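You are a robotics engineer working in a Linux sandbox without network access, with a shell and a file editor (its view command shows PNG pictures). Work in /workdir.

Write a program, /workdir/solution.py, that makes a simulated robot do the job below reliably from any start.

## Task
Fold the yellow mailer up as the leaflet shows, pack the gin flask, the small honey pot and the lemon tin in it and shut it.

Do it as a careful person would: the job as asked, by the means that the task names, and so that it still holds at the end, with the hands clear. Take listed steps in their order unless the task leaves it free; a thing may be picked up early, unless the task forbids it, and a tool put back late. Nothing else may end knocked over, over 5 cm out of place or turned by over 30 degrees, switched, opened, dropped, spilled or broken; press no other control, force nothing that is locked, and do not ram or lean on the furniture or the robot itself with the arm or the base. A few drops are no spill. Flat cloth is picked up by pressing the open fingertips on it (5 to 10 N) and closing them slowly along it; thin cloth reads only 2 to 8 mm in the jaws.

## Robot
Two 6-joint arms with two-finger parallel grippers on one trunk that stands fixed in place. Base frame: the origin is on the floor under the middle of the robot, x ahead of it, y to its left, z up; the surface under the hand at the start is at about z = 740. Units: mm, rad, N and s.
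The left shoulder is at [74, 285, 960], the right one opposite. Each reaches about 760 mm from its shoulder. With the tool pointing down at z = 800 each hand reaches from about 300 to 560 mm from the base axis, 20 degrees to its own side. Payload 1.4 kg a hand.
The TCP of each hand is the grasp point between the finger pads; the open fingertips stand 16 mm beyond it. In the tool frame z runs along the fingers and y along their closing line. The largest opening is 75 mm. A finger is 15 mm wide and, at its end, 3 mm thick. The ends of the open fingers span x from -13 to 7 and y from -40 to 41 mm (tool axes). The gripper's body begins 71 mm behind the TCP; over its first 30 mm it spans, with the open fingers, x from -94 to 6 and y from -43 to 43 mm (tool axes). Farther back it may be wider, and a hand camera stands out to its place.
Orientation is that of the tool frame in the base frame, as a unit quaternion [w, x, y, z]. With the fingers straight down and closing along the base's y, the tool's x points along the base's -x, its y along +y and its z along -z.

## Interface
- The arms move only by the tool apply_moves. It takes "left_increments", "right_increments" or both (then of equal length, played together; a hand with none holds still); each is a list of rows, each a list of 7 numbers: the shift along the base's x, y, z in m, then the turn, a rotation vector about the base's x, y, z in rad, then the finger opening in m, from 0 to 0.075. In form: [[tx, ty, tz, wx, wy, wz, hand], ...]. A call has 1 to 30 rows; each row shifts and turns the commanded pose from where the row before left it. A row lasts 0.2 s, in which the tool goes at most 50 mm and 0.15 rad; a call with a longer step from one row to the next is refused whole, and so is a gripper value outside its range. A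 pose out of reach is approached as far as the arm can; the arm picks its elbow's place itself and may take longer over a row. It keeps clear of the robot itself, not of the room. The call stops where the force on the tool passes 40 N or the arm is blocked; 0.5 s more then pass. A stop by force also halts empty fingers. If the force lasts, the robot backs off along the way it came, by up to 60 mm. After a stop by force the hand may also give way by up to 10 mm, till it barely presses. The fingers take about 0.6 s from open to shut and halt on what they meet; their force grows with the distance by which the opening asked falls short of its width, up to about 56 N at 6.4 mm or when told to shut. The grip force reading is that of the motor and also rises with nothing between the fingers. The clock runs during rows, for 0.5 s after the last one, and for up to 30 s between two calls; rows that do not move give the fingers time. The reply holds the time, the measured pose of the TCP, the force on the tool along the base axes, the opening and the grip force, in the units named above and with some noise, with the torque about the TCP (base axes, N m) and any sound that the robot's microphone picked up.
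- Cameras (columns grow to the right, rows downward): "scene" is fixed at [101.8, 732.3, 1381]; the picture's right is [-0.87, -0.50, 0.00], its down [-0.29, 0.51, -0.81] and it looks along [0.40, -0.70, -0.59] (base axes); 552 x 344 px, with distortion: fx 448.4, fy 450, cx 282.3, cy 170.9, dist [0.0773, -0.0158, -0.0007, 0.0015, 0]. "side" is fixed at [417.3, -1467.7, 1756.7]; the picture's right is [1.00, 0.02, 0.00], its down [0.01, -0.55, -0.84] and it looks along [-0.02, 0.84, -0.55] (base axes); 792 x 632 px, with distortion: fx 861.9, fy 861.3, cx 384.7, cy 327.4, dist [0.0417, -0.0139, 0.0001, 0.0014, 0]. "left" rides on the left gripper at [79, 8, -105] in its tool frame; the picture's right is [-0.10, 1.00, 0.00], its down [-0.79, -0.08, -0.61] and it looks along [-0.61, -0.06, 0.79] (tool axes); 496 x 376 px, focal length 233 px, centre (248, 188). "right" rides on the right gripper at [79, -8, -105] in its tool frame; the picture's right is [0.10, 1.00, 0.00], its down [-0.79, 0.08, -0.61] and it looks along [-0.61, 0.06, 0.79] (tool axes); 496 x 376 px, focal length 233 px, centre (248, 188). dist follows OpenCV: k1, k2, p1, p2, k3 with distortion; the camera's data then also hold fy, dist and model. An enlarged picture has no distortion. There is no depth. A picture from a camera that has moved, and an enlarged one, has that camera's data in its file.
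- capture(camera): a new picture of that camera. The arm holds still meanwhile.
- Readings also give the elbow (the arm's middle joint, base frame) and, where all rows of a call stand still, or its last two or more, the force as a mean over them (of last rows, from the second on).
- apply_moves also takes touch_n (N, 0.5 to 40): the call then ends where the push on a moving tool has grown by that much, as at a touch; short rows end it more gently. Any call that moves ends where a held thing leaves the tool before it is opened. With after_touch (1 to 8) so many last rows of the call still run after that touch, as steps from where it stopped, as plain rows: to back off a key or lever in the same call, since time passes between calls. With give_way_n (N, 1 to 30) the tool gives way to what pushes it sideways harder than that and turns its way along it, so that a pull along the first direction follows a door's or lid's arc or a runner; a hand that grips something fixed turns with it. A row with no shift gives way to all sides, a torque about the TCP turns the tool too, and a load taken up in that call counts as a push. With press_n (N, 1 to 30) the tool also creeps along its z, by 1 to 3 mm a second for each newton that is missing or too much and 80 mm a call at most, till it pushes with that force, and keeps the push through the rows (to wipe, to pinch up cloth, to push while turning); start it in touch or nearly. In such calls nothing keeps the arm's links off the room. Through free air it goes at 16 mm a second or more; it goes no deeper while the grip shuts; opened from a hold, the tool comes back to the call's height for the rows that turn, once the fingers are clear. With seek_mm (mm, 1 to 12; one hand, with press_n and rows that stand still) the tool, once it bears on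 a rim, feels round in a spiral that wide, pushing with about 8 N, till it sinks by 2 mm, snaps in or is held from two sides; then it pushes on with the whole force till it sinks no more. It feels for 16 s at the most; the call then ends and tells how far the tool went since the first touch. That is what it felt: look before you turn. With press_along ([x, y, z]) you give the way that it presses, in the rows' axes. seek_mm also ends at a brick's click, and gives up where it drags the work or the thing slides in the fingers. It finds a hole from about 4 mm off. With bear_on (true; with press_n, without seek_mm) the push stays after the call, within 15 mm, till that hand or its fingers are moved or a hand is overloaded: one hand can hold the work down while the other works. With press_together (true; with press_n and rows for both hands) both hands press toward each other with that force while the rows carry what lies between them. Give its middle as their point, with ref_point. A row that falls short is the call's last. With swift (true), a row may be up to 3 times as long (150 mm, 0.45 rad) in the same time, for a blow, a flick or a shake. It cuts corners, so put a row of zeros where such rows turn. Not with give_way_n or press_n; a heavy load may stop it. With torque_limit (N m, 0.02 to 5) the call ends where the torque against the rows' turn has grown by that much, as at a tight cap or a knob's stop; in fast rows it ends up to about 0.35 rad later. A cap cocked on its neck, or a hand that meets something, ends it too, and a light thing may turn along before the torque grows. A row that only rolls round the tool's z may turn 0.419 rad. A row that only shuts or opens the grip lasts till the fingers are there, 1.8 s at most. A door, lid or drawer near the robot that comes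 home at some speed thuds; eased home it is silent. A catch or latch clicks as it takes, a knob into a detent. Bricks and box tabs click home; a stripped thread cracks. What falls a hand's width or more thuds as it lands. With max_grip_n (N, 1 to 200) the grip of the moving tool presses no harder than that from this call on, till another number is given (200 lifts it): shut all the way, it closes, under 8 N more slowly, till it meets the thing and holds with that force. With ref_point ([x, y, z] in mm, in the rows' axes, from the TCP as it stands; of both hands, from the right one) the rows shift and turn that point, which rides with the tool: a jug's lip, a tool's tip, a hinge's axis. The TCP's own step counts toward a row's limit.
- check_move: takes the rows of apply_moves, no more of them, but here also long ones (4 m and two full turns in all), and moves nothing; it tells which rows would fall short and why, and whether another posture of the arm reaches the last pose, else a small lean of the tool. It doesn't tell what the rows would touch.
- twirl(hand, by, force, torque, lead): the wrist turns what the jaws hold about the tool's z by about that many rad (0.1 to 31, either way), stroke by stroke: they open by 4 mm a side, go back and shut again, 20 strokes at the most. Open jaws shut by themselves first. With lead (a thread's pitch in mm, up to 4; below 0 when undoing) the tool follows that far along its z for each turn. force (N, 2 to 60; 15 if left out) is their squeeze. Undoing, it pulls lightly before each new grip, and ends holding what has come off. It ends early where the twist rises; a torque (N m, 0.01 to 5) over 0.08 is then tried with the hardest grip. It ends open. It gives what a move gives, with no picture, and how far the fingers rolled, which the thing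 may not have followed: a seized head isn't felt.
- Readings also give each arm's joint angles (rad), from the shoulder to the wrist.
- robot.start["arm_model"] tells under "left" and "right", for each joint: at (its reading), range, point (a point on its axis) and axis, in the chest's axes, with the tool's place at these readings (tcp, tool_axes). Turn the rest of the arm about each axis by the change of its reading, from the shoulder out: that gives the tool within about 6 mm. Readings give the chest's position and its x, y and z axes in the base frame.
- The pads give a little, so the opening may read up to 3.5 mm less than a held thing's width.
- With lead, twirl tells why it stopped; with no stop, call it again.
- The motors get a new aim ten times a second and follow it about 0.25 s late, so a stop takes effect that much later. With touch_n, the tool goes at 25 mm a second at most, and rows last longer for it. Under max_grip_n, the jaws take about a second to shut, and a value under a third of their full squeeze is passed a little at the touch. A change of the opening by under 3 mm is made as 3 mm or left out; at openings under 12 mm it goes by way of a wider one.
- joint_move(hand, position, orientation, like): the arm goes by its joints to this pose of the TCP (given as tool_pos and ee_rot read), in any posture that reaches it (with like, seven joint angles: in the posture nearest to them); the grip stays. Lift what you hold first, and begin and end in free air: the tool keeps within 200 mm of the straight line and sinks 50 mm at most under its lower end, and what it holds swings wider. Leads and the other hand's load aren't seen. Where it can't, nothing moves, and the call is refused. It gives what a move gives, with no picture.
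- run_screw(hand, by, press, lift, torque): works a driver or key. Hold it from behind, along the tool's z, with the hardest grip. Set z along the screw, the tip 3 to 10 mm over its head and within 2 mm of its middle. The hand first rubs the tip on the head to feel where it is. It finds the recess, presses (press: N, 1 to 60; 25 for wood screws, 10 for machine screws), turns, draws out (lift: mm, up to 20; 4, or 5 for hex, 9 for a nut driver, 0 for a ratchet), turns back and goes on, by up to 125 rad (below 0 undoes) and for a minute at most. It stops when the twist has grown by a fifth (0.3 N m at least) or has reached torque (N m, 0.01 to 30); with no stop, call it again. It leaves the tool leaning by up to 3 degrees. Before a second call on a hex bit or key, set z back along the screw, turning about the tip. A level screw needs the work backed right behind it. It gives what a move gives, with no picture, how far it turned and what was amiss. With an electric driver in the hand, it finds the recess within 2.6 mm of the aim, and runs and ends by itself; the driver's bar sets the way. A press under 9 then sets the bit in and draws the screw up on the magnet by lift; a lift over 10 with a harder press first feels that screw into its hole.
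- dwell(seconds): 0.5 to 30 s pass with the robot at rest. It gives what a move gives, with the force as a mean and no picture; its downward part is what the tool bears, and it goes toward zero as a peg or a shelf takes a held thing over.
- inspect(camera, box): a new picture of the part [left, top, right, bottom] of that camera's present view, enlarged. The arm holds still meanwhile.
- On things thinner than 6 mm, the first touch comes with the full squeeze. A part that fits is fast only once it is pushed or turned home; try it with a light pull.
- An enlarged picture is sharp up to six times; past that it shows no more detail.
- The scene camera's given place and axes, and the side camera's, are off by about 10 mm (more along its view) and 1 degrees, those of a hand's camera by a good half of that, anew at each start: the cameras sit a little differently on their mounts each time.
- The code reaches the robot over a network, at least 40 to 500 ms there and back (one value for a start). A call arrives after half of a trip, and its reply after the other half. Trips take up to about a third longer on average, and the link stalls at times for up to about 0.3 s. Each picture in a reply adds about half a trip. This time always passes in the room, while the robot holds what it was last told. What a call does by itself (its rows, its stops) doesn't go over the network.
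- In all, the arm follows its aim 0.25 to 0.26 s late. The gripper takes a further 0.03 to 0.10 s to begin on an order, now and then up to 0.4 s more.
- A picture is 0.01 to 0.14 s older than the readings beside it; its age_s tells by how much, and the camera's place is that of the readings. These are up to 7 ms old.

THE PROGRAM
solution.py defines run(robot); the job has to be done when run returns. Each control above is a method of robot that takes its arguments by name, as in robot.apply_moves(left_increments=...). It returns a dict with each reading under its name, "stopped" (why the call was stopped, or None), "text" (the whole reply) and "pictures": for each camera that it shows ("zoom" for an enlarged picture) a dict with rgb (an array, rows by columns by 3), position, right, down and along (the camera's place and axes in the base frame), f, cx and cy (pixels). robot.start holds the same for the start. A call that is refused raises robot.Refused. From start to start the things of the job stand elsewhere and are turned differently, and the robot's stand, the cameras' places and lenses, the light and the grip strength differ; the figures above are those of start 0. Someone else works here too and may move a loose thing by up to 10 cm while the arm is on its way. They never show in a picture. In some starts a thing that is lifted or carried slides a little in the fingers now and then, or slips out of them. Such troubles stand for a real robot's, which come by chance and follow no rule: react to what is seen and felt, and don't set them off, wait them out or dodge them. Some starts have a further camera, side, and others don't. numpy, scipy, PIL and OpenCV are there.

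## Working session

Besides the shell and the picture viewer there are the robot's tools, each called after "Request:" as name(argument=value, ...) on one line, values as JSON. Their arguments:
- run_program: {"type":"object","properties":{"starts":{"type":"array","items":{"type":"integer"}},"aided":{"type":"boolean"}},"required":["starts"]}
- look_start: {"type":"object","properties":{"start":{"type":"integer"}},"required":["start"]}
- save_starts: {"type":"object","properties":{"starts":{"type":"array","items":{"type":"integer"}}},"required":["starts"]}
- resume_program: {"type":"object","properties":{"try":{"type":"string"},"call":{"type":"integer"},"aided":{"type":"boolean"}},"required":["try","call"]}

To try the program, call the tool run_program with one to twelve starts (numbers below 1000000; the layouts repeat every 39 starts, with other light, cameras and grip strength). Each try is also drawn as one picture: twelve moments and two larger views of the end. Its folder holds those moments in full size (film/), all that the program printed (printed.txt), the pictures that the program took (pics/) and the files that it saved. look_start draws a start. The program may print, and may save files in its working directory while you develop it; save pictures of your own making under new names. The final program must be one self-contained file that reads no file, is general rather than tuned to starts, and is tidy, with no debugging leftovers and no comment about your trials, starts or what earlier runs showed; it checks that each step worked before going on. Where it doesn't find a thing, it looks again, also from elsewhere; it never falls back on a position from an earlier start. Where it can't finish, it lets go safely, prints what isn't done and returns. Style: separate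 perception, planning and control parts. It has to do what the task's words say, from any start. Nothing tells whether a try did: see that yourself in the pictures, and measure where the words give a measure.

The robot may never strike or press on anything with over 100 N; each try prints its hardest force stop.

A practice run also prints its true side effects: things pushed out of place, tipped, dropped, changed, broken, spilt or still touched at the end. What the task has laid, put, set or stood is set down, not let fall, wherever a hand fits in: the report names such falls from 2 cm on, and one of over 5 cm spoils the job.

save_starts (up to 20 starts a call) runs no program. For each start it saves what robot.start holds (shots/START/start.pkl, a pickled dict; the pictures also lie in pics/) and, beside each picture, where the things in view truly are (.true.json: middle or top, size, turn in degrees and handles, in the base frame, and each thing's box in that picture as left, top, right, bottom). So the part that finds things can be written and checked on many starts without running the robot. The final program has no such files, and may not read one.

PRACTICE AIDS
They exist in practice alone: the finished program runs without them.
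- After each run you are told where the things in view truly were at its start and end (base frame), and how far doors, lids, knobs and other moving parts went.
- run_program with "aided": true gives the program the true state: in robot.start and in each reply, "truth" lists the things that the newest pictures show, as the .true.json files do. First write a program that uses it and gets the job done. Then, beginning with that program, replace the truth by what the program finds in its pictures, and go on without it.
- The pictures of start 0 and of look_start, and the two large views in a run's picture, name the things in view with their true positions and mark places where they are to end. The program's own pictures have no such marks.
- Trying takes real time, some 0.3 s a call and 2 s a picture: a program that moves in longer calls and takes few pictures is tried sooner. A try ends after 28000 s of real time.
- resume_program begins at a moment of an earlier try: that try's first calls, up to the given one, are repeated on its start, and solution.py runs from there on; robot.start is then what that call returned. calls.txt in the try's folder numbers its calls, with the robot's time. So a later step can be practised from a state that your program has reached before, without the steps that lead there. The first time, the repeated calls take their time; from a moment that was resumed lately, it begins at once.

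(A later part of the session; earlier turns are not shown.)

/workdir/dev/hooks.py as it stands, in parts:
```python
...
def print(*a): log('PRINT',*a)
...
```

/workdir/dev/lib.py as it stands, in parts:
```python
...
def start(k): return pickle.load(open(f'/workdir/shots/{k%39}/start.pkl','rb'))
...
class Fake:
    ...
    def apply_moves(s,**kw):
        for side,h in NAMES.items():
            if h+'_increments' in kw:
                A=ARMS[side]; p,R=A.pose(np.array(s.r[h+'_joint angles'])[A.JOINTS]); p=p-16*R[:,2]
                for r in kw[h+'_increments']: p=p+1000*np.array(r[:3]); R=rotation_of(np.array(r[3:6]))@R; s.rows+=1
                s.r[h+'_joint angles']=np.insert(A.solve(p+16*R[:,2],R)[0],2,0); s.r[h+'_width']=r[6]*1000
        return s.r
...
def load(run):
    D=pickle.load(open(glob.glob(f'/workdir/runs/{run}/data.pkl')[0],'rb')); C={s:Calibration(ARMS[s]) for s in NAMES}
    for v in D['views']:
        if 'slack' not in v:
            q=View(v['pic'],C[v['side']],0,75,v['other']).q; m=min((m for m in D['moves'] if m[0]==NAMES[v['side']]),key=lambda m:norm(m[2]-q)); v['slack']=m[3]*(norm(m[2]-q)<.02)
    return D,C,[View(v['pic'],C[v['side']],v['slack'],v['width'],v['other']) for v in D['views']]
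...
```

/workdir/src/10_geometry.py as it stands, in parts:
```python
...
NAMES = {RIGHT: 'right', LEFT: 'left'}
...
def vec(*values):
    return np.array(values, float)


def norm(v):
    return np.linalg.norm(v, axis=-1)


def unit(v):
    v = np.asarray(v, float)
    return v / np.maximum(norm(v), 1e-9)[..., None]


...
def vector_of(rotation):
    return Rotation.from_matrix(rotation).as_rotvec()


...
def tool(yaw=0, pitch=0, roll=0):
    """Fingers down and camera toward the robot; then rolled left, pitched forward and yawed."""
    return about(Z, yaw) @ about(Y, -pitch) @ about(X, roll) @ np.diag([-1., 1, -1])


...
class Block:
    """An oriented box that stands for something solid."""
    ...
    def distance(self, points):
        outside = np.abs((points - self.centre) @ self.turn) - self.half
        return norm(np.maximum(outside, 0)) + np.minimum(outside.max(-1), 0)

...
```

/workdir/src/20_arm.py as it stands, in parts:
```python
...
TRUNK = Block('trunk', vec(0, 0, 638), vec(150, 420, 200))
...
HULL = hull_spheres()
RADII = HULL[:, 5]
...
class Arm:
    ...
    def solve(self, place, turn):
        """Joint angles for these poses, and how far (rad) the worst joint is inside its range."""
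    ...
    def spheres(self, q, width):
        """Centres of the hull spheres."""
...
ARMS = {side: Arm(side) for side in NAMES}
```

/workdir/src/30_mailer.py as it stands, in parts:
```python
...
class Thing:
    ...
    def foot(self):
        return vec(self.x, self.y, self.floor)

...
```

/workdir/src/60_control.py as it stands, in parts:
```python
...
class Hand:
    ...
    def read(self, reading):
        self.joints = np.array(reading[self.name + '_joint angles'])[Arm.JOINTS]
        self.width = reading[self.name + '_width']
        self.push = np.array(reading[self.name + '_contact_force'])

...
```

```bash
cd /workdir; grep -n "^def " dev/ops.py | cut -c1-150; awk '/^def (turn|put|nudge|onwing|pinchwing|twistwings|sandwich|squeeze|trim|tuck3|astride|backstop|close3|presslid|P|pan|OUT|outer)\(/{p=1} /^def /{if($0 !~ /^def (turn|put|nudge|onwing|pinchwing|twistwings|sandwich|squeeze|trim|tuck3|astride|backstop|close3|presslid)\(/)p=0} p' dev/ops.py
```

```text
12:def hold(m,x=45,y=10,w=70,F=20):
14:def park(m): m.go(W(F=(0,0,0))); m.go([m.up(100),W(m.B(190,-10,130),m.R(0,15,0))])
15:def scoop(m,x,y,pitch,w=36,F=6):
20:def polar(m,x0,y,t,r,at,off=0,fr=0,ft=0,**kw):
23:def ear(m,name,y,pitch):
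29:def flap(m,pitch=0):
33:def onear(m,wall,th,s,t,x=90):
36:def grab(m,wall,th,pitch,s=26,t=24,tag=''):
42:def drop(m,d=55): m.go(W(w=28,F=(0,0,0)),hold=2); m.go(away(m.e,m.h,d))
43:def stroke(m,wall,deg,F=0,to=None):
50:def carry(m,c,yaw):
55:def chamfer(wall,th,t):
57:def span(m,a,b,x,pitch=0,dz=0,**kw):
61:def wallgrip(m,f,d=0,x=55,**kw): s=m.s; return onpanel(m.e,'front',{'front':f},(s*(x+.42*d),-96-.9*d),(-s*.42,.9),(s,0),**kw)
62:def TR(m,pitch,roll): return rv(m.e.V(0,1,0)*np.radians(m.s*roll))@m.R(0,pitch,0)
63:def onin(al,be,ga,r,off=1.5):
65:def tipat(m,P,pitch,roll,w,inner=False,y=-4,**kw):
68:def strad(m,O,I,pitch,**kw):
70:def pass_a(m,pitch=35):
78:def pass_b(m,pitch=35):
89:def seat(m):
98:def holdwall(m,pitch=35):
100:def nudge(m,wall,pitch=35):
103:def turn(m,c,yaw):
106:def put(m,p,yaw,z,to,w,grip):
112:def wing(m,w=56):
122:def tuck(m,beta=70):
132:def holdfront(m,pitch=45,y=-30):
135:def letgo(m):
137:def onwing(m,a,lid,d=0,p=62,**kw):
140:def pinchwing(m):
143:def tuck2(m,beta=70):
153:def both(e,fn,**kw): e.path(right=fn(Side(e,1)),left=fn(Side(e,-1)),**kw)
154:def twistwings(e):
159:def drag(e,pitch=45):
169:def sandwich(m,a,lid,p=60,r=34,l=64,w=None,back=4,**kw):
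173:def overfold(e,top=54):
187:def squeeze(m):
195:def bendlid(e,top=54):
204:def ontuck(m,lid,ph,r=30,off=1.5,pitch=55,**kw):
207:def leave(m,lid):
210:def shut(e,top=68):
230:def trim(e,to=83):
237:def tuck3(m,beta=70,a=83):
249:def astride(m,lid,ph,rt=36,rl=72,pitch=25,x=10,gt=0,gl=0,flat=None,**kw):
254:def close(m):
268:def presstop(m,F=18,pitch=58):
271:def close2(m):
284:def backstop(m,x=20,roll=48,F=8):
288:def close3(m,x=-15):
301:def presslid(m,x=0):
def nudge(m,wall,pitch=35):
    e=m.e; y=wall*22+(2 if wall<0 else -8)
    m.go([tipat(m,(108,70),pitch,0,40,y=y),tipat(m,(108,25),pitch,0,40,y=y),tipat(m,(80,25),pitch,0,40,y=y),tipat(m,(108,25),pitch,0,40,y=y)],step=12,free=True)
def turn(m,c,yaw):
    e=m.e; e.sync(); m.go([W(m.B(110,-30,200),m.R(0,35,0),30),W(m.B(100,-30,100))],free=True); m.go([W(m.B(90,-10,72))],hold=2); m.go([W(m.B(90,-4,38))],step=12); m.go(W(w=0),hold=3,max_grip_n=200)
    carry(m,c,yaw); m.go(W(w=30),hold=2); m.go([W(m.B(90,-15,80)),W(m.B(110,-30,230)),W(np.array([330,-m.s*300,970.]),tool(0,20,0))],free=True); e.sync(); e.log('box',e.c,e.yaw)
def put(m,p,yaw,z,to,w,grip):
    e=m.e; Z=np.array([0,0,1.]); to=np.array(to)+[0,0,z+1.5]
    m.go([m.up(130),W(p+110*Z,tool(yaw,0,0),75),W(p+45*Z)]); e.settle(m.h); m.go(W(p+z*Z),step=10); m.go(W(w=0),hold=3,max_grip_n=grip); e.log(e.r[m.h+'_width'],e.tip(m.h)[0]-p)
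    m.go([W(p+150*Z),W(m.B(200,60,170),m.R(90,0,-4)),W(m.B(150,-15,150)),W(m.B(to[0]+30,-30,110),m.R(90,0,-4)),W(m.B(to[0],to[1]-4,85))],free=True); e.settle(m.h)
    m.go(W(m.B(*to)+12*Z),step=12,free=True); e.settle(m.h); m.go(W(m.B(*to)),step=6); e.show(m.h,'down',[]); m.go(W(w=w),hold=3); m.go([W(m.B(to[0],to[1]-4,90)),W(m.B(to[0]+30,-30,110)),W(m.B(150,-15,150)),W(m.B(200,60,170)),W(np.array([330,-m.s*300,930.]),tool(0,20,0))],free=True); e.sync()
    e.look('side',(0,0,40),110); e.log([(t['name'],e.inB(np.array(t['centre']))) for t in e.r['truth'] if 'mailer' not in t['name'] and 'centre' in t],e.c,e.yaw)
def onwing(m,a,lid,d=0,p=62,**kw):
    p=np.radians(p); s=m.s
    return onpanel(m.e,'wing'+m.k,{'back':90,'lid':lid,'wing'+m.k:a},(s*(100+d*np.sin(p)),176+d*np.cos(p)),(-s*np.sin(p),-np.cos(p)),(s*np.cos(p),-np.sin(p)),**kw)
def pinchwing(m):
    e=m.e; l=e.A.get('lid',0); w=onwing(m,0,l,55,w=40); w.R=onwing(m,12,l).R; u=onwing(m,0,l,w=40); u.R=w.R
    m.go([W(m.B(210,0,180),m.R(60,45,0),40),w],free=True); e.settle(m.h); m.go(u,free=True); m.go(W(w=0),hold=3,max_grip_n=200); e.show(m.h,'pinch',['wing'+m.k,'lid'])
def twistwings(e):
    P=['wingR','wingL','lid','tuck']
    for seg in((25,40,55),(66,78,88)): both(e,lambda m:[onwing(m,a,0) for a in seg],step=8); e.show('right',seg[-1],P)
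    e.look('side',(0,20,120),130)
    both(e,lambda m:[onwing(m,a,0) for a in(75,65,55)],step=10); e.sync()
def sandwich(m,a,lid,p=60,r=34,l=64,w=None,back=4,**kw):
    """front fingertip on the wing's outer face at angle a, rear finger behind the lid"""
    p=np.radians(p); s=m.s; t=np.radians(a); x=max(54,82+r*np.cos(t)+1.5*np.sin(t)); f=r*np.sin(t)-1.5*np.cos(t)+3*max(0,-np.cos(t))
    return onpanel(m.e,'lid',{'back':90,'lid':lid},(s*x,112+l,(f-back)/2),(-s*np.sin(p),-np.cos(p)),(s*np.cos(p),-np.sin(p)),w=f+back if w is None else w,**kw)
def squeeze(m):
    e=m.e; P=['wingR','wingL','lid','tuck']
    m.go(W(w=26),hold=2); m.go(away(e,m.h,45)); e.show(m.h,'free',P); e.sync()
    w=sandwich(m,40,0,back=12); w.p=w.p+m.V(38,0,0)
    m.go([w,sandwich(m,30,0,back=12)],free=True); e.settle(m.h)
    for seg in([45,60,75,90],[105,120,135],[150,165]):
        m.go([sandwich(m,a,0,back=np.interp(a,[125,165],[14,5]),F=m.V(-np.interp(a,[45,90,135,165],[0,2.5,2.5,1]),0,0)) for a in seg],step=8,hold=1); e.show(m.h,seg[-1],P)
    m.go(sandwich(m,170,0,w=0,F=(0,0,0)),hold=3); e.show(m.h,'shut',P); e.look('side',(0,20,120),130)
def trim(e,to=83):
    P=['wingR','wingL','lid','tuck']; e.sync()
    def out(m): w=sandwich(m,75,0,back=8); w.p=w.p+m.V(40,0,0); return w
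    both(e,lambda m:[sandwich(m,a,0,back=6) for a in(150,130,110,90)]+[out(m)],step=10); e.sync()
    def at(m,d,a=to): w=onwing(m,90,0,d,w=40); w.R=onwing(m,a,0).R; return w
    both(e,lambda m:[W(m.B(125,-10,140),at(m,0,50).R,40),at(m,50),at(m,0)],free=False,step=15)
    both(e,lambda m:onwing(m,to,0,w=0),hold=3); e.show('right','trim',P); e.look('side',(0,20,120),130); e.sync()
def tuck3(m,beta=70,a=83):
    e=m.e; P=['tuck','lid','wingR','wingL']; b=np.radians(beta); o=Side(e,-m.s)
    m.go(W(w=24),hold=2); m.go(away(e,m.h,50)); e.show(m.h,'free',P)
    def K(ph,lid,d=0,**kw): return onpanel(e,'tuck',dict(back=90,lid=lid,tuck=ph),(m.s*(38+d*np.cos(b)),248+d*np.sin(b)),(-m.s*np.cos(b),-np.sin(b)),(m.s*np.sin(b),-np.cos(b)),**kw)
    w=K(0,0,w=50); w.R=K(22,0).R; u=W(w.p+[0,0,35]+m.V(0,-8,0),w.R,50)
    m.go([W(m.B(100,-20,240),w.R,50),u,w],free=True); e.settle(m.h); e.show(m.h,'at',P)
    m.go(K(22,0,w=0),hold=3); e.show(m.h,'pinch',P)
    for ph,lid in((45,-3),(70,-8),(96,-14)): e.path(**{m.h:K(ph,lid),o.h:onwing(o,a,lid)},step=8); e.show(m.h,ph,P)
    e.look('side',(0,20,150),130)
    e.path(**{m.h:K(60,0),o.h:onwing(o,a,0)},step=8); m.go(W(w=50),hold=2); m.go(away(e,m.h,45)); e.show(m.h,'off',P); e.A.setdefault('tuck',48)
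    m.go([W(m.B(150,-40,200))],free=True)
    o.go(W(w=14),hold=2); o.go([away(e,o.h,45),W(o.B(170,-30,190),o.R(20,40,0)),W(np.array([330,-o.s*300,930.]),tool(0,20,0))]); e.show(o.h,'off',P); e.sync()
def astride(m,lid,ph,rt=36,rl=72,pitch=25,x=10,gt=0,gl=0,flat=None,**kw):
    F=panel_frames({'back':90,'lid':lid,'tuck':ph}); Q,t=F['tuck']; a=(Q@[0,216.7+rt,-1.5-gt]+t)[1:]; Q,t=F['lid']; b=(Q@[0,112+rl,-1.5-gl]+t)[1:]
    if flat is not None: b=a+[flat,0]
    d=b-a; R=rv(m.e.V(1,0,0)*np.arctan2(d[1],d[0]))@m.R(90,pitch,0)
    return W(m.B(x,*(a+b)/2),R,np.hypot(*d),at=(5,0,16),**kw)
def backstop(m,x=20,roll=48,F=8):
    e=m.e; R=TR(m,2,roll); a=(6,0,16)
    m.go([W(m.B(150,85,150),R,0),W(m.B(x+25,72,45),at=a),W(m.B(x,66,12),at=a)],free=True); e.settle(m.h)
    m.go([W(m.B(x,58,8),at=a),W(m.B(x,58,-3),at=a),W(F=(0,0,-F))],step=5); e.show(m.h,'stop',[],a)
def close3(m,x=-15):
    e=m.e; P=['tuck','lid','wingR','wingL']; l=e.A.get('lid',0); V=lambda y,z:m.V(0,y,z); o=Side(e,-m.s)
    backstop(o)
    w=astride(m,l,48,gt=12,flat=59,x=x); m.go([W(w.p+V(-20,40),w.R,w.w,at=w.at),w],free=True); e.settle(m.h)
    m.go([astride(m,a,b,flat=59,x=x,F=V(0,-f)) for a,b,f in[(l,50,0),(l+8,58,2.5),(20,68,3.5),(30,80,3.5)]],step=6,hold=1); e.show(m.h,30,P,(5,0,16))
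    e.look('side',(0,0,90),130); e.mark('astride')
    for seg in([(37,92,1.5,3,56)],[(42,103,3,3,52)],[(46,114,4,2.5,50)],[(54,116,4,2.5,None)]):
        m.go([astride(m,a,b,x=x,F=V(fy,-fz),flat=fl) for a,b,fy,fz,fl in seg],step=5,hold=1); e.show(m.h,seg[-1],P,(5,0,16))
    e.look('side',(0,0,90),130); e.look('left',half=200)
    for a,b,rt in((62,113,33),(69,108,27)): m.go(astride(m,a,b,rt,x=x),step=5,hold=1); e.show(m.h,a,P,(5,0,16))
    e.look('side',(0,0,70),130)
    for a,b,fz in((73,102,4),(82,96,5),(90,90,6),(90,90,12)): m.go(astride(m,a,b,8,gt=18,x=x,F=V(0,-fz)),step=5,hold=1); e.show(m.h,a,P,(5,0,16))
    m.go([W(F=(0,0,0)),m.up(120)],hold=5); e.show(m.h,'off',P); o.go([W(F=(0,0,0)),W(o.B(45,75,45)),W(o.B(150,85,150))]); both(e,lambda m:W(np.array([330,-m.s*300,930.]),tool(0,20,0))); e.look('side',(0,0,50),130); e.show(m.h,'end',P)
def presslid(m,x=0):
    e=m.e; P=['tuck','lid','wingR','wingL']; e.sync()
    def on(lid,off,**kw): Q,t=panel_frames({'back':90,'lid':lid})['lid']; return W(m.B(*(Q@[x,195,-off]+t)),m.R(45,20,0),0,**kw)
    m.go([on(70,50),on(72,8)],step=20); e.show(m.h,'top',P)
    for lid,F in((80,2),(86,4),(90,5),(92,10),(92,15)): m.go(on(lid,1.5,F=(0,0,-F)),step=5,hold=2); e.show(m.h,lid,P)
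    m.go([on(90,1.5,F=(0,0,0)),on(90,60)],step=10,hold=5); e.show(m.h,'off',P)
    m.go(W(np.array([330,-m.s*350,1000.]),tool(0,20,0)),hold=25); e.look('side',(0,0,50),130); e.show(m.h,'end',P)
```

```bash
cd /workdir; cat dev/lib.py; grep -v look runs/095_start38/log.txt | cut -c1-230 | head -40
```

```text
import glob,pickle,json,time,sys
exec(''.join(open(f).read() for f in sorted(glob.glob('/workdir/src/*.py'))))
np.set_printoptions(precision=1,suppress=True,linewidth=220)
def start(k): return pickle.load(open(f'/workdir/shots/{k%39}/start.pkl','rb'))
def truths(k):
    T={}
    for f in glob.glob(f'/workdir/shots/{k%39}/pics/*.true.json'): T.update({t['name']:t for t in json.load(open(f))['things']})
    return T
class Fake:
    """perfect robot without pictures"""
    class Refused(Exception): pass
    def __init__(s,k): s.start=start(k); s.r=dict(s.start); s.rows=0
    def apply_moves(s,**kw):
        for side,h in NAMES.items():
            if h+'_increments' in kw:
                A=ARMS[side]; p,R=A.pose(np.array(s.r[h+'_joint angles'])[A.JOINTS]); p=p-16*R[:,2]
                for r in kw[h+'_increments']: p=p+1000*np.array(r[:3]); R=rotation_of(np.array(r[3:6]))@R; s.rows+=1
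                s.r[h+'_joint angles']=np.insert(A.solve(p+16*R[:,2],R)[0],2,0); s.r[h+'_width']=r[6]*1000
        return s.r
    def capture(s,camera): return s.start
exec(open('/workdir/dev/truth.py').read())
def load(run):
    D=pickle.load(open(glob.glob(f'/workdir/runs/{run}/data.pkl')[0],'rb')); C={s:Calibration(ARMS[s]) for s in NAMES}
    for v in D['views']:
        if 'slack' not in v:
            q=View(v['pic'],C[v['side']],0,75,v['other']).q; m=min((m for m in D['moves'] if m[0]==NAMES[v['side']]),key=lambda m:norm(m[2]-q)); v['slack']=m[3]*(norm(m[2]-q)<.02)
    return D,C,[View(v['pic'],C[v['side']],v['slack'],v['width'],v['other']) for v in D['views']]
def calibrated(k):
    D,C,V=load(f'094_start{k}'); m,c,n=pickle.load(open('/workdir/dev/cal094.pkl','rb'))[k]; M=Mailer(*m); T=true_mailer(D['views'][-1]['truth'],True)
    for s in C: C[s].value=c[s]
    for v,a in zip(V,n): v.nudge=a; v.aim(); v.mask()
    return D,V,M,(lambda p:M.centre+about(Z,M.yaw-T.yaw)@(vec(*p)-T.centre)),M.yaw-T.yaw
48 SURVEY [338.1  25.1 -88. ] [ 194.  734. -561.  561.] [array([536.9, 144.1])] flask:[411. 331.]e4 pot:[ 251. -265.]e2 tin:[ 553. -181.]e0
48 DO crease_ear s=1 e=1 f=1 w=-1 p=0 0.0s
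 67 v23 STOCK q0.96 [338.  25. -88.] err[0.1 0.3 0. ]  | feR=96
67 DO crease_ear s=1 e=1 f=1 w=1 p=0 0.0s
 87 v27 STOCK q0.97 [338.  25. -88.] err[ 0.1 -0.7  0.2]  | feR=96 beR=97
87 DO crease_ear s=-1 e=-1 f=1 w=-1 p=0 0.0s
95 STOP None ["left hand out of reach, approached as far as the arm can: row 4 (row 4: the arm would meet the robot's body; short by 3.0 mm and 0.017 rad)"] scoop:1795<crease_ear:1811
PRINT Setback while trying to crease the ears and flaps: a row fell short.
   at ['crease_ear:1811', 'scoop:1795', 'move:1588', 'move:1357'] feR=96 beR=97
 103 v31 STOCK q0.97 [312. -20. -92.] err[ 0.9 -0.2 -0.1]  | feR=90 beR=89
103 DO park s=1 n=pot g=[75. 10.] t=[ 380. -375.] y=15.0 0.2s
104 STOP None ["right hand out of reach, approached as far as the arm can: row 20 (row 20: the arm would meet the robot's body; short by 9.0 mm and 0.017 rad)"] pick:1738<park:1762
PRINT Setback while trying to crease the ears and flaps: a row fell short.
   at ['park:1762', 'pick:1738', 'travel:1384', 'play:66'] feR=90 beR=89
 112 v33 STOCK q0.97 [312. -19. -92.] err[ 0.1 -0.1 -0.1]  | feR=90 beR=89
END calls 112 cpu 8 clock None
```

```bash
cd /workdir; ls runs/095_start38 | head -20; sed -n '95p;104p' runs/095_start38/calls.txt | cut -c1-300; cat > /tmp/a.py <<'E'
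exec(open('/workdir/dev/lib.py').read())
for f in ('s87','s103'):
    d=pickle.load(open(f'/workdir/runs/095_start38/{f}.pkl','rb'))
    for s,(a,g,c) in d['hands'].items(): print(f,s,np.degrees(c[:6]),np.degrees(a['joints']))
E
python3 /tmp/a.py; grep -h "would meet the robot" -r runs/*/log.txt runs/*/printed.txt 2>/dev/null | cut -c1-200 | head -20
```

```text
calls.txt
data.pkl
film
film.png
log.txt
pics
printed.txt
s103.pkl
s112.pkl
s48.pkl
s67.pkl
s87.pkl
solution.py
95 270.9 s apply_moves
104 294.9 s apply_moves
s87 1 [-1.5 -0.5  0.7  1.9  0.5  5.6] [ 34.3 -10.5 114.8  53.1  73.  -39.9]
s87 -1 [ 2.1 -0.6  0.1 -2.5 -1.2  0.1] [ 20.2 -15.7 119.7  61.2  72.4 -44.8]
s103 1 [-1.5 -0.5  0.7  1.9  0.5  5.6] [ 30.9 -11.1 125.6  57.3  74.6 -41.1]
s103 -1 [ 2.1 -0.6  0.1 -2.5 -1.2  0.1] [ 20.3 -17.3 122.3  59.8  73.2 -44.3]
TEXT ["right hand out of reach, approached as far as the arm can: row 14 (row 14: the arm would meet the robot's body; short by 15.0 mm and 0.07 rad)"]
TEXT ["right hand out of reach, approached as far as the arm can: row 20 (row 20: the arm would meet the robot's body; short by 5.0 mm and 0.0 rad)"]
TEXT ["right hand out of reach, approached as far as the arm can: row 8 (row 8: the arm would meet the robot's body; short by 25.0 mm and 0.017 rad)"]
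TEXT ["left hand out of reach, approached as far as the arm can: row 2 (row 2: the arm would meet the robot's body; short by 7.0 mm and 0.0 rad)"]
left hand would fall short: row 13, 14, 15, 16, 17, 18, 19, 20, 21, 22, 23, 24, 25, 26, 27, 28, 29, 30 (row 13: the arm would meet the robot's body; short by 7.0 mm and 0.0 rad; no clear posture reach
TEXT ["left hand out of reach, approached as far as the arm can: row 15 (row 15: the arm would meet the robot's body; short by 9.0 mm and 0.035 rad)"]
TEXT ["left hand out of reach, approached as far as the arm can: row 12 (row 12: the arm would meet the robot's body; short by 20.0 mm and 0.0 rad)"]
95 STOP None ["left hand out of reach, approached as far as the arm can: row 4 (row 4: the arm would meet the robot's body; short by 3.0 mm and 0.017 rad)"] scoop:1795<crease_ear:1811
104 STOP None ["right hand out of reach, approached as far as the arm can: row 20 (row 20: the arm would meet the robot's body; short by 9.0 mm and 0.017 rad)"] pick:1738<park:1762
```

```bash
cd /workdir; cat src/10_geometry.py src/20_arm.py > solution.py; cat >> solution.py <<'E'
import pickle,re
def run(robot):
    rng=np.random.default_rng(int(abs(robot.start['left_tool_pos'][1])*10)); out=[]
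    # right arm far out of the way
    r=robot.start
    def pose(r,side):
        A=ARMS[side]; p,R=A.pose(np.array(r[NAMES[side]+'_joint angles'])[A.JOINTS]); return p-16*R[:,2],R
    for side,t in ((1,vec(330,-520,1000)),(-1,vec(330,250,950))):
        p,R=pose(r,side); r=robot.apply_moves(**{NAMES[side]+'_increments':[[*((t-p)/12000),0,0,0,.075]]*12})
    p0,R0=t,R; A=ARMS[-1]
    while len(out)<350:
        R=tool(rng.uniform(-110,100),rng.uniform(-25,55),rng.uniform(-30,30)); p=vec(rng.uniform(300,420),rng.uniform(-100,450),rng.uniform(740,900))
        d=unit(vec(-1,rng.uniform(-.5,.5),rng.uniform(-.3,.15)))*260
        if rng.random()<.25: p=vec(rng.uniform(130,260),rng.uniform(-50,200),rng.uniform(950,1000)); d=vec(0,0,-250)
        s=np.linspace(0,1,27)[:,None]; q,room=A.solve(p+s*d+16*R[:,2],np.array([R]*27))
        if room[:12].min()<.05: continue
        w=float(rng.choice([.075,.03]))
        rows=[[*((p-p0)/1000),*vector_of(R@R0.T),w]]+[[*(d/26000),0,0,0,w]]*26
        try: t=robot.check_move(left_increments=rows)['text']
        except robot.Refused as e: t='refused '+str(e)
        out.append((p,R,d,w,t,room))
    pickle.dump(out,open('probe.pkl','wb'))
E
echo ok
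```

```text
ok
```

Request:
run_program(starts=[38])

```text
start 38: the program ran to its end; ended at 100 s after 352 calls; force stops 0; side effects: none; picture: runs/096_start38/film.png
truly, at the start (base frame, mm): yellow mailer middle [339.0, 33.0, 741.0], turned -86.0 degrees; gin flask middle [399.0, 345.0, 751.0], turned 65.0 degrees; yellow mailer inside top [343.0, 34.0, 743.0], turned -86.0 degrees; small honey pot middle [262.0, -262.0, 756.0], turned -39.0 degrees; lemon tin middle [561.0, -165.0, 749.0], turned 61.0 degrees; yellow mailer right inner wall middle [353.0, -153.0, 741.0], turned to 0.0 degrees (shut 90.0, open 0.0); yellow mailer left wall top middle [328.0, 188.0, 741.0], turned to 0.0 degrees (shut 90.0, open 0.0); yellow mailer left outer wall middle [331.0, 156.0, 741.0], turned to -0.0 degrees (shut 90.0, open 0.0); yellow mailer left inner wall middle [326.0, 220.0, 741.0], turned to 0.0 degrees (shut 90.0, open 0.0); yellow mailer right wall top middle [350.0, -121.0, 741.0], turned to 0.0 degrees (shut 90.0, open 0.0); yellow mailer left back ear middle [413.0, 152.0, 741.0], turned to 0.0 degrees (shut 90.0, open 0.0); yellow mailer right outer wall middle [348.0, -89.0, 741.0], turned to -0.0 degrees (shut 90.0, open 0.0); yellow mailer left front ear middle [250.0, 141.0, 741.0], turned to -0.0 degrees (shut 90.0, open 0.0); yellow mailer right front ear middle [266.0, -86.0, 741.0], turned to -0.0 degrees (shut 90.0, open 0.0); yellow mailer right back ear middle [429.0, -74.0, 741.0], turned to 0.0 degrees (shut 90.0, open 0.0); yellow mailer left lid wing middle [497.0, 148.0, 741.0], turned to 0.0 degrees (shut 90.0, open 0.0)
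truly, at the end (base frame, mm): yellow mailer middle [339.0, 33.0, 741.0], turned -86.0 degrees; gin flask middle [399.0, 345.0, 751.0], turned 65.0 degrees; yellow mailer inside top [343.0, 34.0, 743.0], turned -86.0 degrees; small honey pot middle [262.0, -262.0, 756.0], turned -39.0 degrees; lemon tin middle [561.0, -165.0, 749.0], turned 61.0 degrees; yellow mailer left inner wall middle [326.0, 220.0, 741.0], turned to 0.0 degrees (shut 90.0, open 0.0); yellow mailer left wall top middle [328.0, 188.0, 741.0], turned to 0.0 degrees (shut 90.0, open 0.0); yellow mailer left outer wall middle [331.0, 156.0, 741.0], turned to -0.0 degrees (shut 90.0, open 0.0); yellow mailer left back ear middle [413.0, 152.0, 741.0], turned to 0.0 degrees (shut 90.0, open 0.0); yellow mailer left front ear middle [250.0, 141.0, 741.0], turned to -0.0 degrees (shut 90.0, open 0.0); yellow mailer left lid wing middle [497.0, 148.0, 741.0], turned to 0.0 degrees (shut 90.0, open 0.0); yellow mailer back wall middle [422.0, 39.0, 741.0], turned to -0.0 degrees (shut 90.0, open 0.0); yellow mailer front wall middle [257.0, 27.0, 741.0], turned to 0.0 degrees (shut 90.0, open 0.0); yellow mailer lid middle [503.0, 45.0, 741.0], turned to -0.0 degrees (shut 90.0, open 0.0); box leaflet middle [627.0, 372.0, 873.0], turned -89.0 degrees; absinthe glass middle [315.0, -775.0, 786.0], turned -90.0 degrees
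truly, parts that move: yellow mailer right inner wall turns from 90 (shut) to 0 (open) degrees: 0 at the start, 0 to 0 on the way, 0 at the end; yellow mailer left wall top turns from 90 (shut) to 0 (open) degrees: 0 at the start, 0 to 0 on the way, 0 at the end; yellow mailer left outer wall turns from 90 (shut) to 0 (open) degrees: -0 at the start, -0 to -0 on the way, -0 at the end; yellow mailer left inner wall turns from 90 (shut) to 0 (open) degrees: 0 at the start, 0 to 0 on the way, 0 at the end; yellow mailer right wall top turns from 90 (shut) to 0 (open) degrees: 0 at the start, 0 to 0 on the way, 0 at the end; yellow mailer left back ear turns from 90 (shut) to 0 (open) degrees: 0 at the start, 0 to 0 on the way, 0 at the end; yellow mailer right outer wall turns from 90 (shut) to 0 (open) degrees: -0 at the start, -0 to -0 on the way, -0 at the end; yellow mailer left front ear turns from 90 (shut) to 0 (open) degrees: -0 at the start, -0 to -0 on the way, -0 at the end
```

```bash
cd /workdir; cat > /tmp/a.py <<'E'
exec(open('/workdir/dev/lib.py').read())
import re
O=pickle.load(open('/workdir/runs/096_start38/probe.pkl','rb')); A=ARMS[-1]; B=[]
from collections import Counter; C=Counter()
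for p,R,d,w,t,room in O:
    m=re.search(r"\(row (\d+): ([^;]*); short by ([\d.]+) mm",t)
    if not m: C[t[:40]]+=1; continue
    C[m[2]]+=1
    if 'body' in m[2] and int(m[1])>1:
        s=((int(m[1])-1)*norm(d)/26-float(m[3]))/norm(d); P=p+s*d+16*R[:,2]; q,r=A.solve(P,R); c=A.spheres(q,w*1000)
        g=TRUNK.distance(c)-RADII; k=g.argmin(); col=norm(c[HULL[:,0]==0,:2]-A.foot[:2]).min()
        B.append((k,g[k],col,r,*P,*c[k],w)); 
print(C); B=np.array(B)
for k in np.unique(B[:,0]): b=B[B[:,0]==k]; print(int(k),HULL[int(k)],len(b),np.percentile(b[:,1],[0,10,50,90,100]))
print(B[B[:,1]>22].round()[:25])
E
python3 /tmp/a.py
```

```text
Counter({"the arm would meet the robot's body": 317, 'every row is in reach': 25, 'joint 6 at its end (1 is at the shoulder)': 7, 'joint 3 at its end (1 is at the shoulder)': 1})
1 [   0.    0.  -44.    0. -151.   31.] 1 [19. 19. 19. 19. 19.]
3 [   0.    0.   87.    0. -132.   18.] 106 [-38.8   9.6  15.4  25.9  62.2]
4 [   0.    0.   45.    0. -132.    8.] 1 [15. 15. 15. 15. 15.]
14 [ 0.  1.  0.  1. -5.  5.] 44 [-28.3   9.3  24.2  36.4 130.5]
16 [  0.   1.  -8.   3. -26.  11.] 15 [18.  21.9 28.5 40.  43.9]
17 [  0.   1. -12.   5. -51.  15.] 12 [16.9 21.2 25.4 42.8 44.2]
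20 [  0.   1.  -5.  10. -74.  12.] 11 [19.2 19.8 25.4 36.8 50.6]
21 [  0.   0.  -5.  28. -88.  15.] 6 [19.6 21.2 32.7 39.  39.4]
25 [ 0. -1.  0. -1. -5.  5.] 55 [11.1 17.1 25.4 54.7 98.1]
26 [  0.  -1.  -3.  -2. -15.   7.] 3 [22.4 24.1 31.1 32.1 32.4]
27 [  0.  -1.  -8.  -3. -26.  11.] 11 [15.8 22.2 35.5 40.4 43.2]
28 [  0.  -1. -12.  -5. -51.  15.] 11 [24.7 25.8 42.3 47.7 57.7]
29 [  0.  -1. -45.  -8. -61.  13.] 4 [24.6 24.8 32.9 42.9 43.9]
30 [  0.  -1. -85.  -6. -71.  12.] 10 [-11.9   7.2  26.6  30.1  33.2]
31 [  0.  -1.  -5. -10. -74.  12.] 12 [18.9 19.1 21.8 22.7 35. ]
32 [  0.  -0.  -5. -28. -88.  15.] 11 [17.2 17.8 35.  42.4 49.2]
33 [  0.  -0. -84. -30. -88.  15.] 4 [ 4.7 12.5 31.9 34.6 35.2]
[[ 28.  25. 316.   1. 234. -73. 829. 178. -65. 866.   0.]
 [  3.  24. 167.   0. 274. 194. 735. 185. 156. 860.   0.]
 [ 25.  39. 120.   1. 164. 475. 854. 167. 458. 852.   0.]
 [ 14.  27. 128.   1. 190. 251. 757. 182. 260. 768.   0.]
 [ 32.  38. 194.   0. 249.  37. 815. 196.  93. 865.   0.]
 [ 28.  34. 262.   1. 202. -33. 793. 197. -40. 849.   0.]
 [ 25.  27. 273.   1. 183. -48. 859. 168. -53. 864.   0.]
 [ 16.  40. 232.   0. 214.  23. 816. 201.  45. 837.   0.]
 [ 21.  39. 104.   0. 215. 359. 773. 198. 373. 862.   0.]
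 [ 21.  23.  79.   0. 204. 355. 776. 186. 410. 848.   0.]
 [ 25.  35. 142.   1. 194. 163. 864. 178. 164. 867.   0.]
 [ 14.  23.  92.   0. 196. 283. 838. 177. 315. 848.   0.]
 [  3.  27. 107.   0. 194. 280. 730. 157. 257. 883.   0.]
 [ 17.  24. 239.   0. 223.   8. 806. 188.  54. 841.   0.]
 [ 29.  44. 289.   1. 231. -36. 762. 207. -39. 838.   0.]
 [ 20.  22. 217.   0. 218.  39. 792. 182.  97. 848.   0.]
 [ 33.  33. 194.   1. 232. 100. 753. 198.  22. 845.   0.]
 [ 28.  44. 126.   1. 228. 123. 834. 197. 101. 874.   0.]
 [  3.  46.  63.   0. 245. 313. 829. 108. 340. 902.   0.]
 [ 14.  29. 137.   1. 190. 225. 841. 183. 239. 848.   0.]
 [ 16.  27. 159.   0. 191. 110. 837. 186. 155. 853.   0.]
 [ 14.  32. 120.   1. 197. 228. 830. 187. 241. 832.   0.]
 [ 32.  38. 256.   1. 231. -20. 766. 202.   7. 849.   0.]
 [ 27.  43. 144.   0. 225.  98. 830. 202.  99. 853.   0.]
 [ 25.  22. 157.   1. 157.  37. 879. 120.  36. 865.   0.]]
```

```bash
cd /workdir; cat > /tmp/a.py <<'E'
exec(open('/workdir/dev/lib.py').read())
import re
from scipy.optimize import least_squares
O=pickle.load(open('/workdir/runs/096_start38/probe.pkl','rb')); A=ARMS[-1]; B=[]
for p,R,d,w,t,room in O:
    m=re.search(r"\(row (\d+): ([^;]*); short by ([\d.]+) mm",t)
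    if m and 'body' in m[2] and int(m[1])>1:
        s=((int(m[1])-1)*norm(d)/26-float(m[3]))/norm(d); B.append((p+s*d+16*R[:,2],R,w*1000,float(m[3])))
P,R,W,S=(np.array(a) for a in zip(*B))
def gaps(v,K):
    s=v[:3*K].reshape(K,3); cam=v[3*K:3*K+4]; o=v[3*K+4:]
    pts=np.array([(a,b*k,c) for k in(1,-1) for a,b,c in s]+[cam[:3]]); r=np.r_[[20]*(2*K),cam[3]]
    c=P[:,None]+pts@np.swapaxes(R,1,2)
    g1=Block('',vec(0,0,o[1]-200),vec(o[0],420,200)).distance(c)-r
    g2=norm(c[...,:2]-(60,300))-o[2]-r
    return np.stack([g1,g2],-1).reshape(len(P),-1)
best=None
for seed in range(12):
    K=5; rng=np.random.default_rng(seed); v=np.r_[(np.array([(0,35,-10),(0,35,-50),(-5,35,-90),(-85,35,-85),(-40,30,-50)])+rng.normal(size=(5,3))*10).ravel(),85,8,-125,33,150,838,70]
    r=least_squares(lambda u:np.r_[gaps(u,K).min(1),.02*(u-v),3*(u[-3]-150)],v,loss='cauchy',f_scale=2)
    if best is None or r.cost<best.cost: best=r
g=gaps(best.x,K); e=g.min(1); print(best.x[:15].reshape(5,3),best.x[15:],np.percentile(e,[0,2,10,50,90,98,100]),np.bincount(g.argmin(1)))
for w in(30,75): print(w,np.percentile(e[W==w],[10,50,90]))
for i in np.flatnonzero(abs(e)>9): print(int(e[i]),g[i].argmin(),P[i].round(),R[i][:,2],R[i][:,0],W[i],S[i])
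E
python3 /tmp/a.py | head -50
```

```text
[[ -1.1  46.9 -50.1]
 [ -0.9  36.4 -12.7]
 [ -0.2  53.8 -74.9]
 [-79.   55.3 -75.4]
 [-59.7  42.9 -52.7]] [  85.3    8.5 -139.    24.4  155.6  852.7   44.6] [-57.5 -30.4  -4.   -0.    2.8  13.5  23.2] [18  0 44  0 23  2  2  0  0  0 21  0 51  1 33  4 18  0  3  0 81 16]
30 [-4.4 -0.1  2.9]
75 [-3.5  0.   2.7]
-36 16 [208. 199. 701.] [ 0.   0.3 -0.9] [0.1 0.9 0.3] 75.0 11.0
21 20 [244. 148. 858.] [ 0.6 -0.3 -0.7] [-0.7  0.1 -0.7] 30.0 4.0
14 15 [179. 268. 901.] [ 0.1  0.3 -1. ] [-0.1  1.   0.2] 30.0 4.0
13 15 [172. 215. 872.] [-0.1 -0.6 -0.8] [-0.1  0.8 -0.6] 30.0 12.0
-43 20 [249.  -6. 707.] [ 0.4 -0.5 -0.8] [-0.7  0.3 -0.6] 30.0 5.0
21 20 [234. 145. 845.] [ 0.6 -0.3 -0.8] [-0.8  0.2 -0.6] 30.0 11.0
-12 16 [239. 422. 731.] [ 0.   0.4 -0.9] [0.2 0.9 0.4] 75.0 6.0
-21 21 [166. 173. 940.] [ 0.3 -0.3 -0.9] [-0.2  0.9 -0.4] 30.0 5.0
14 21 [233. 318. 837.] [ 0.1  0.5 -0.9] [-0.9  0.4  0.1] 75.0 5.0
-28 20 [249. 248. 748.] [ 0.4 -0.7 -0.6] [-0.6  0.3 -0.8] 75.0 10.0
-50 21 [134. 151. 976.] [ 0.1 -0.6 -0.8] [-0.7  0.5 -0.4] 30.0 3.0
10 13 [163. 282. 903.] [-0.3 -0.1 -0.9] [-0.   1.  -0.1] 30.0 9.0
23 14 [265. 433. 717.] [ 0.6  0.1 -0.8] [-0.7  0.6 -0.4] 75.0 5.0
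-14 2 [163. 232. 728.] [-0.3  0.2 -0.9] [-0.9 -0.2  0.3] 75.0 4.0
-31 16 [193. 171. 700.] [-0.3  0.4 -0.8] [0.3 0.9 0.4] 30.0 11.0
-18 2 [172. 107. 714.] [-0.4 -0.1 -0.9] [-0.7 -0.6  0.4] 30.0 12.0
-9 21 [151. 405. 898.] [-0.2  0.2 -1. ] [-0.8 -0.6  0.1] 30.0 13.0
-40 20 [302.  94. 740.] [ 0.8  0.1 -0.6] [-0.6  0.1 -0.8] 75.0 6.0
15 15 [178. 345. 878.] [ 0.1 -0.4 -0.9] [-0.7  0.7 -0.3] 30.0 10.0
10 2 [193. 419. 840.] [ 0.2 -0.  -1. ] [-0.8 -0.6 -0.1] 30.0 12.0
-16 16 [238. 136. 724.] [ 0.3  0.2 -0.9] [0.1 1.  0.2] 75.0 9.0
13 12 [216. 298. 878.] [ 0.3 -0.4 -0.9] [ 0.1  0.9 -0.4] 30.0 8.0
-44 2 [160. 367. 687.] [-0.3 -0.3 -0.9] [-0.2 -0.9  0.4] 75.0 6.0
-15 21 [159. 199. 907.] [ 0.3 -0.  -1. ] [-0.9  0.5 -0.2] 30.0 9.0
-57 20 [238.  14. 707.] [ 0.4  0.6 -0.7] [-0.7 -0.3 -0.6] 30.0 4.0
-12 21 [191. 214. 777.] [-0.  -0.3 -1. ] [-1.   0.2 -0. ] 30.0 11.0
```

```bash
cd /workdir; sed -n 1,11p dev/ops.py; grep -n "def onpanel" -A6 dev/*.py; grep -n "class Side" -A14 dev/*.py | cut -c1-220; cat /tmp/m.py | head -30; grep "DO" runs/095_start12/log.txt | cut -c1-120; grep -n "body_gap\|Router(" src/*.py
```

```text
from ctl import *
HAND={1:'right',-1:'left'}; SIDE={1:'R',-1:'L'}
class Side:
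    """mirrored view of the box frame: s=1 right hand and right side"""
    def __init__(m,e,s): m.e=e; m.s=s; m.h=HAND[s]; m.o=HAND[-s]; m.k=SIDE[s]
    def B(m,x,y,z): return m.e.B(m.s*x,y,z)
    def V(m,x,y,z): return m.e.V(m.s*x,y,z)
    def R(m,yaw,pitch,roll): return m.e.RB(m.s*yaw,pitch,m.s*roll)
    def go(m,w,**kw): m.e.path(**{m.h:w},**kw)
    def outer(m,w,z=16,x=0): return np.array([x,-m.s*w/2,z])
    def up(m,z,**kw): p=m.e.tgt[m.h].p.copy(); p[2]=max(p[2],741.5+z); return W(p,F=(0,0,0),**kw)
dev/ctl.py:139:def onpanel(e,name,ang,pt,z,x,**kw):
dev/ctl.py-140-    """tool pose with the fingertips at pt of a panel (flat coordinates), fingers along z, camera toward x"""
dev/ctl.py-141-    R,t=panel_frames(ang)[name]; Q=Rz(e.yaw)@R
dev/ctl.py-142-    return W(e.B(*(R@np.array([*pt,0.][:3])+t)),Q@frame([*z,0][:3],[*x,0][:3]),**kw)
dev/ctl.py-143-def away(e,h,d,**kw): t=e.tgt[h]; return W(t.p-d*t.R[:,2],**kw)
dev/ctl.py-144-def keys(K,n):
dev/ctl.py-145-    """rows interpolated between key rows, n[i] steps each"""
dev/ops.py:3:class Side:
dev/ops.py-4-    """mirrored view of the box frame: s=1 right hand and right side"""
dev/ops.py-5-    def __init__(m,e,s): m.e=e; m.s=s; m.h=HAND[s]; m.o=HAND[-s]; m.k=SIDE[s]
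dev/ops.py-6-    def B(m,x,y,z): return m.e.B(m.s*x,y,z)
dev/ops.py-7-    def V(m,x,y,z): return m.e.V(m.s*x,y,z)
dev/ops.py-8-    def R(m,yaw,pitch,roll): return m.e.RB(m.s*yaw,pitch,m.s*roll)
dev/ops.py-9-    def go(m,w,**kw): m.e.path(**{m.h:w},**kw)
dev/ops.py-10-    def outer(m,w,z=16,x=0): return np.array([x,-m.s*w/2,z])
dev/ops.py-11-    def up(m,z,**kw): p=m.e.tgt[m.h].p.copy(); p[2]=max(p[2],741.5+z); return W(p,F=(0,0,0),**kw)
dev/ops.py-12-def hold(m,x=45,y=10,w=70,F=20):
dev/ops.py-13-    m.go([m.up(90),W(m.B(x,y,90),m.R(90,35,0),w)]); m.go([W(m.B(x,y,4)),W(F=m.V(0,0,-F))],step=20)
dev/ops.py-14-def park(m): m.go(W(F=(0,0,0))); m.go([m.up(100),W(m.B(190,-10,130),m.R(0,15,0))])
dev/ops.py-15-def scoop(m,x,y,pitch,w=36,F=6):
dev/ops.py-16-    e=m.e; R=m.R(0,pitch,12); a=e.low(R,w)
dev/ops.py-17-    m.go([m.up(75),W(m.B(x+10,y,75),R,w,at=a),W(m.B(x+6,y,7),at=a)]); e.settle(m.h)
__name__='x'; exec(open('/workdir/dev/sim.py').read())
r=Rig(Fake(38)); r.world=layout(38); r.world.fixtures=[]; r.world.things={}
r.world.mailer=r.world.mailer.bent({**{e:95 for e in EARS},'topR':16,'topL':16})
K={}
def why(ways,p):
    for i,way in enumerate(ways):
        try: way(Rehearsal(r,vec(*p))); return str(i)
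        except Infeasible as e: k=(str(e),*[f'{f.name}:{f.lineno}' for f in traceback.extract_tb(e.__traceback__)][1:4])
    return K.setdefault(k,'abcdefghijklmnopqrstuvwxyzABCDEFGHIJ'[len(K)])
def table(name,ways,xs=range(350,471,20),yaws=(-120,-105,-90,-75,-60)):
    print(name)
    for x in xs: print(x,'  '.join(''.join(why(ways,(x,y,yaw)) for y in range(150,-151,-25)) for yaw in yaws))
    for k,v in K.items(): print(v,*k)
    K.clear()
if len(sys.argv)>1:
    table('front',[partial(crease_front_wall,side=s,strokes=k) for k in FRONT_STROKES for s in(-1,1)])
    r.world.mailer=r.world.mailer.bent({'front':45})
    table('first',[partial(lock_first_side,side=1,strokes=k) for k in BACK_STROKES])
48 DO crease_ear s=1 e=1 f=1 w=1 p=0 0.1s
76 DO park s=1 n=tin g=[15. 10.] t=[ 380. -375.] y=15.0 0.3s
93 DO slide_by_ear s=1 e=1 f=1 w=1 p=10 p=[410.   0. -90.] 0.1s
109 DO crease_ear s=1 e=1 f=1 w=-1 p=0 0.0s
127 DO crease_ear s=-1 e=-1 f=1 w=-1 p=0 0.0s
144 DO crease_ear s=-1 e=-1 f=1 w=1 p=0 0.0s
164 DO crease_flap s=1 p=0 0.0s
180 DO crease_flap s=-1 p=0 0.0s
src/50_plan.py:43:def body_gap(arm, centres):
src/50_plan.py:65:        return np.minimum(gap, np.minimum(body_gap(self.arm, centres), arm_gap(centres, self.other) - 8) + 8)
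src/60_control.py:103:            gaps[f'the robot with its {NAMES[side]} hand'] = body_gap(ARMS[side], hulls[side]) - self.SPARE
src/60_control.py:110:        return Router(ARMS[side], width, self.world.solids(but=but), self.hull(-side), self.hands[side].load)
```

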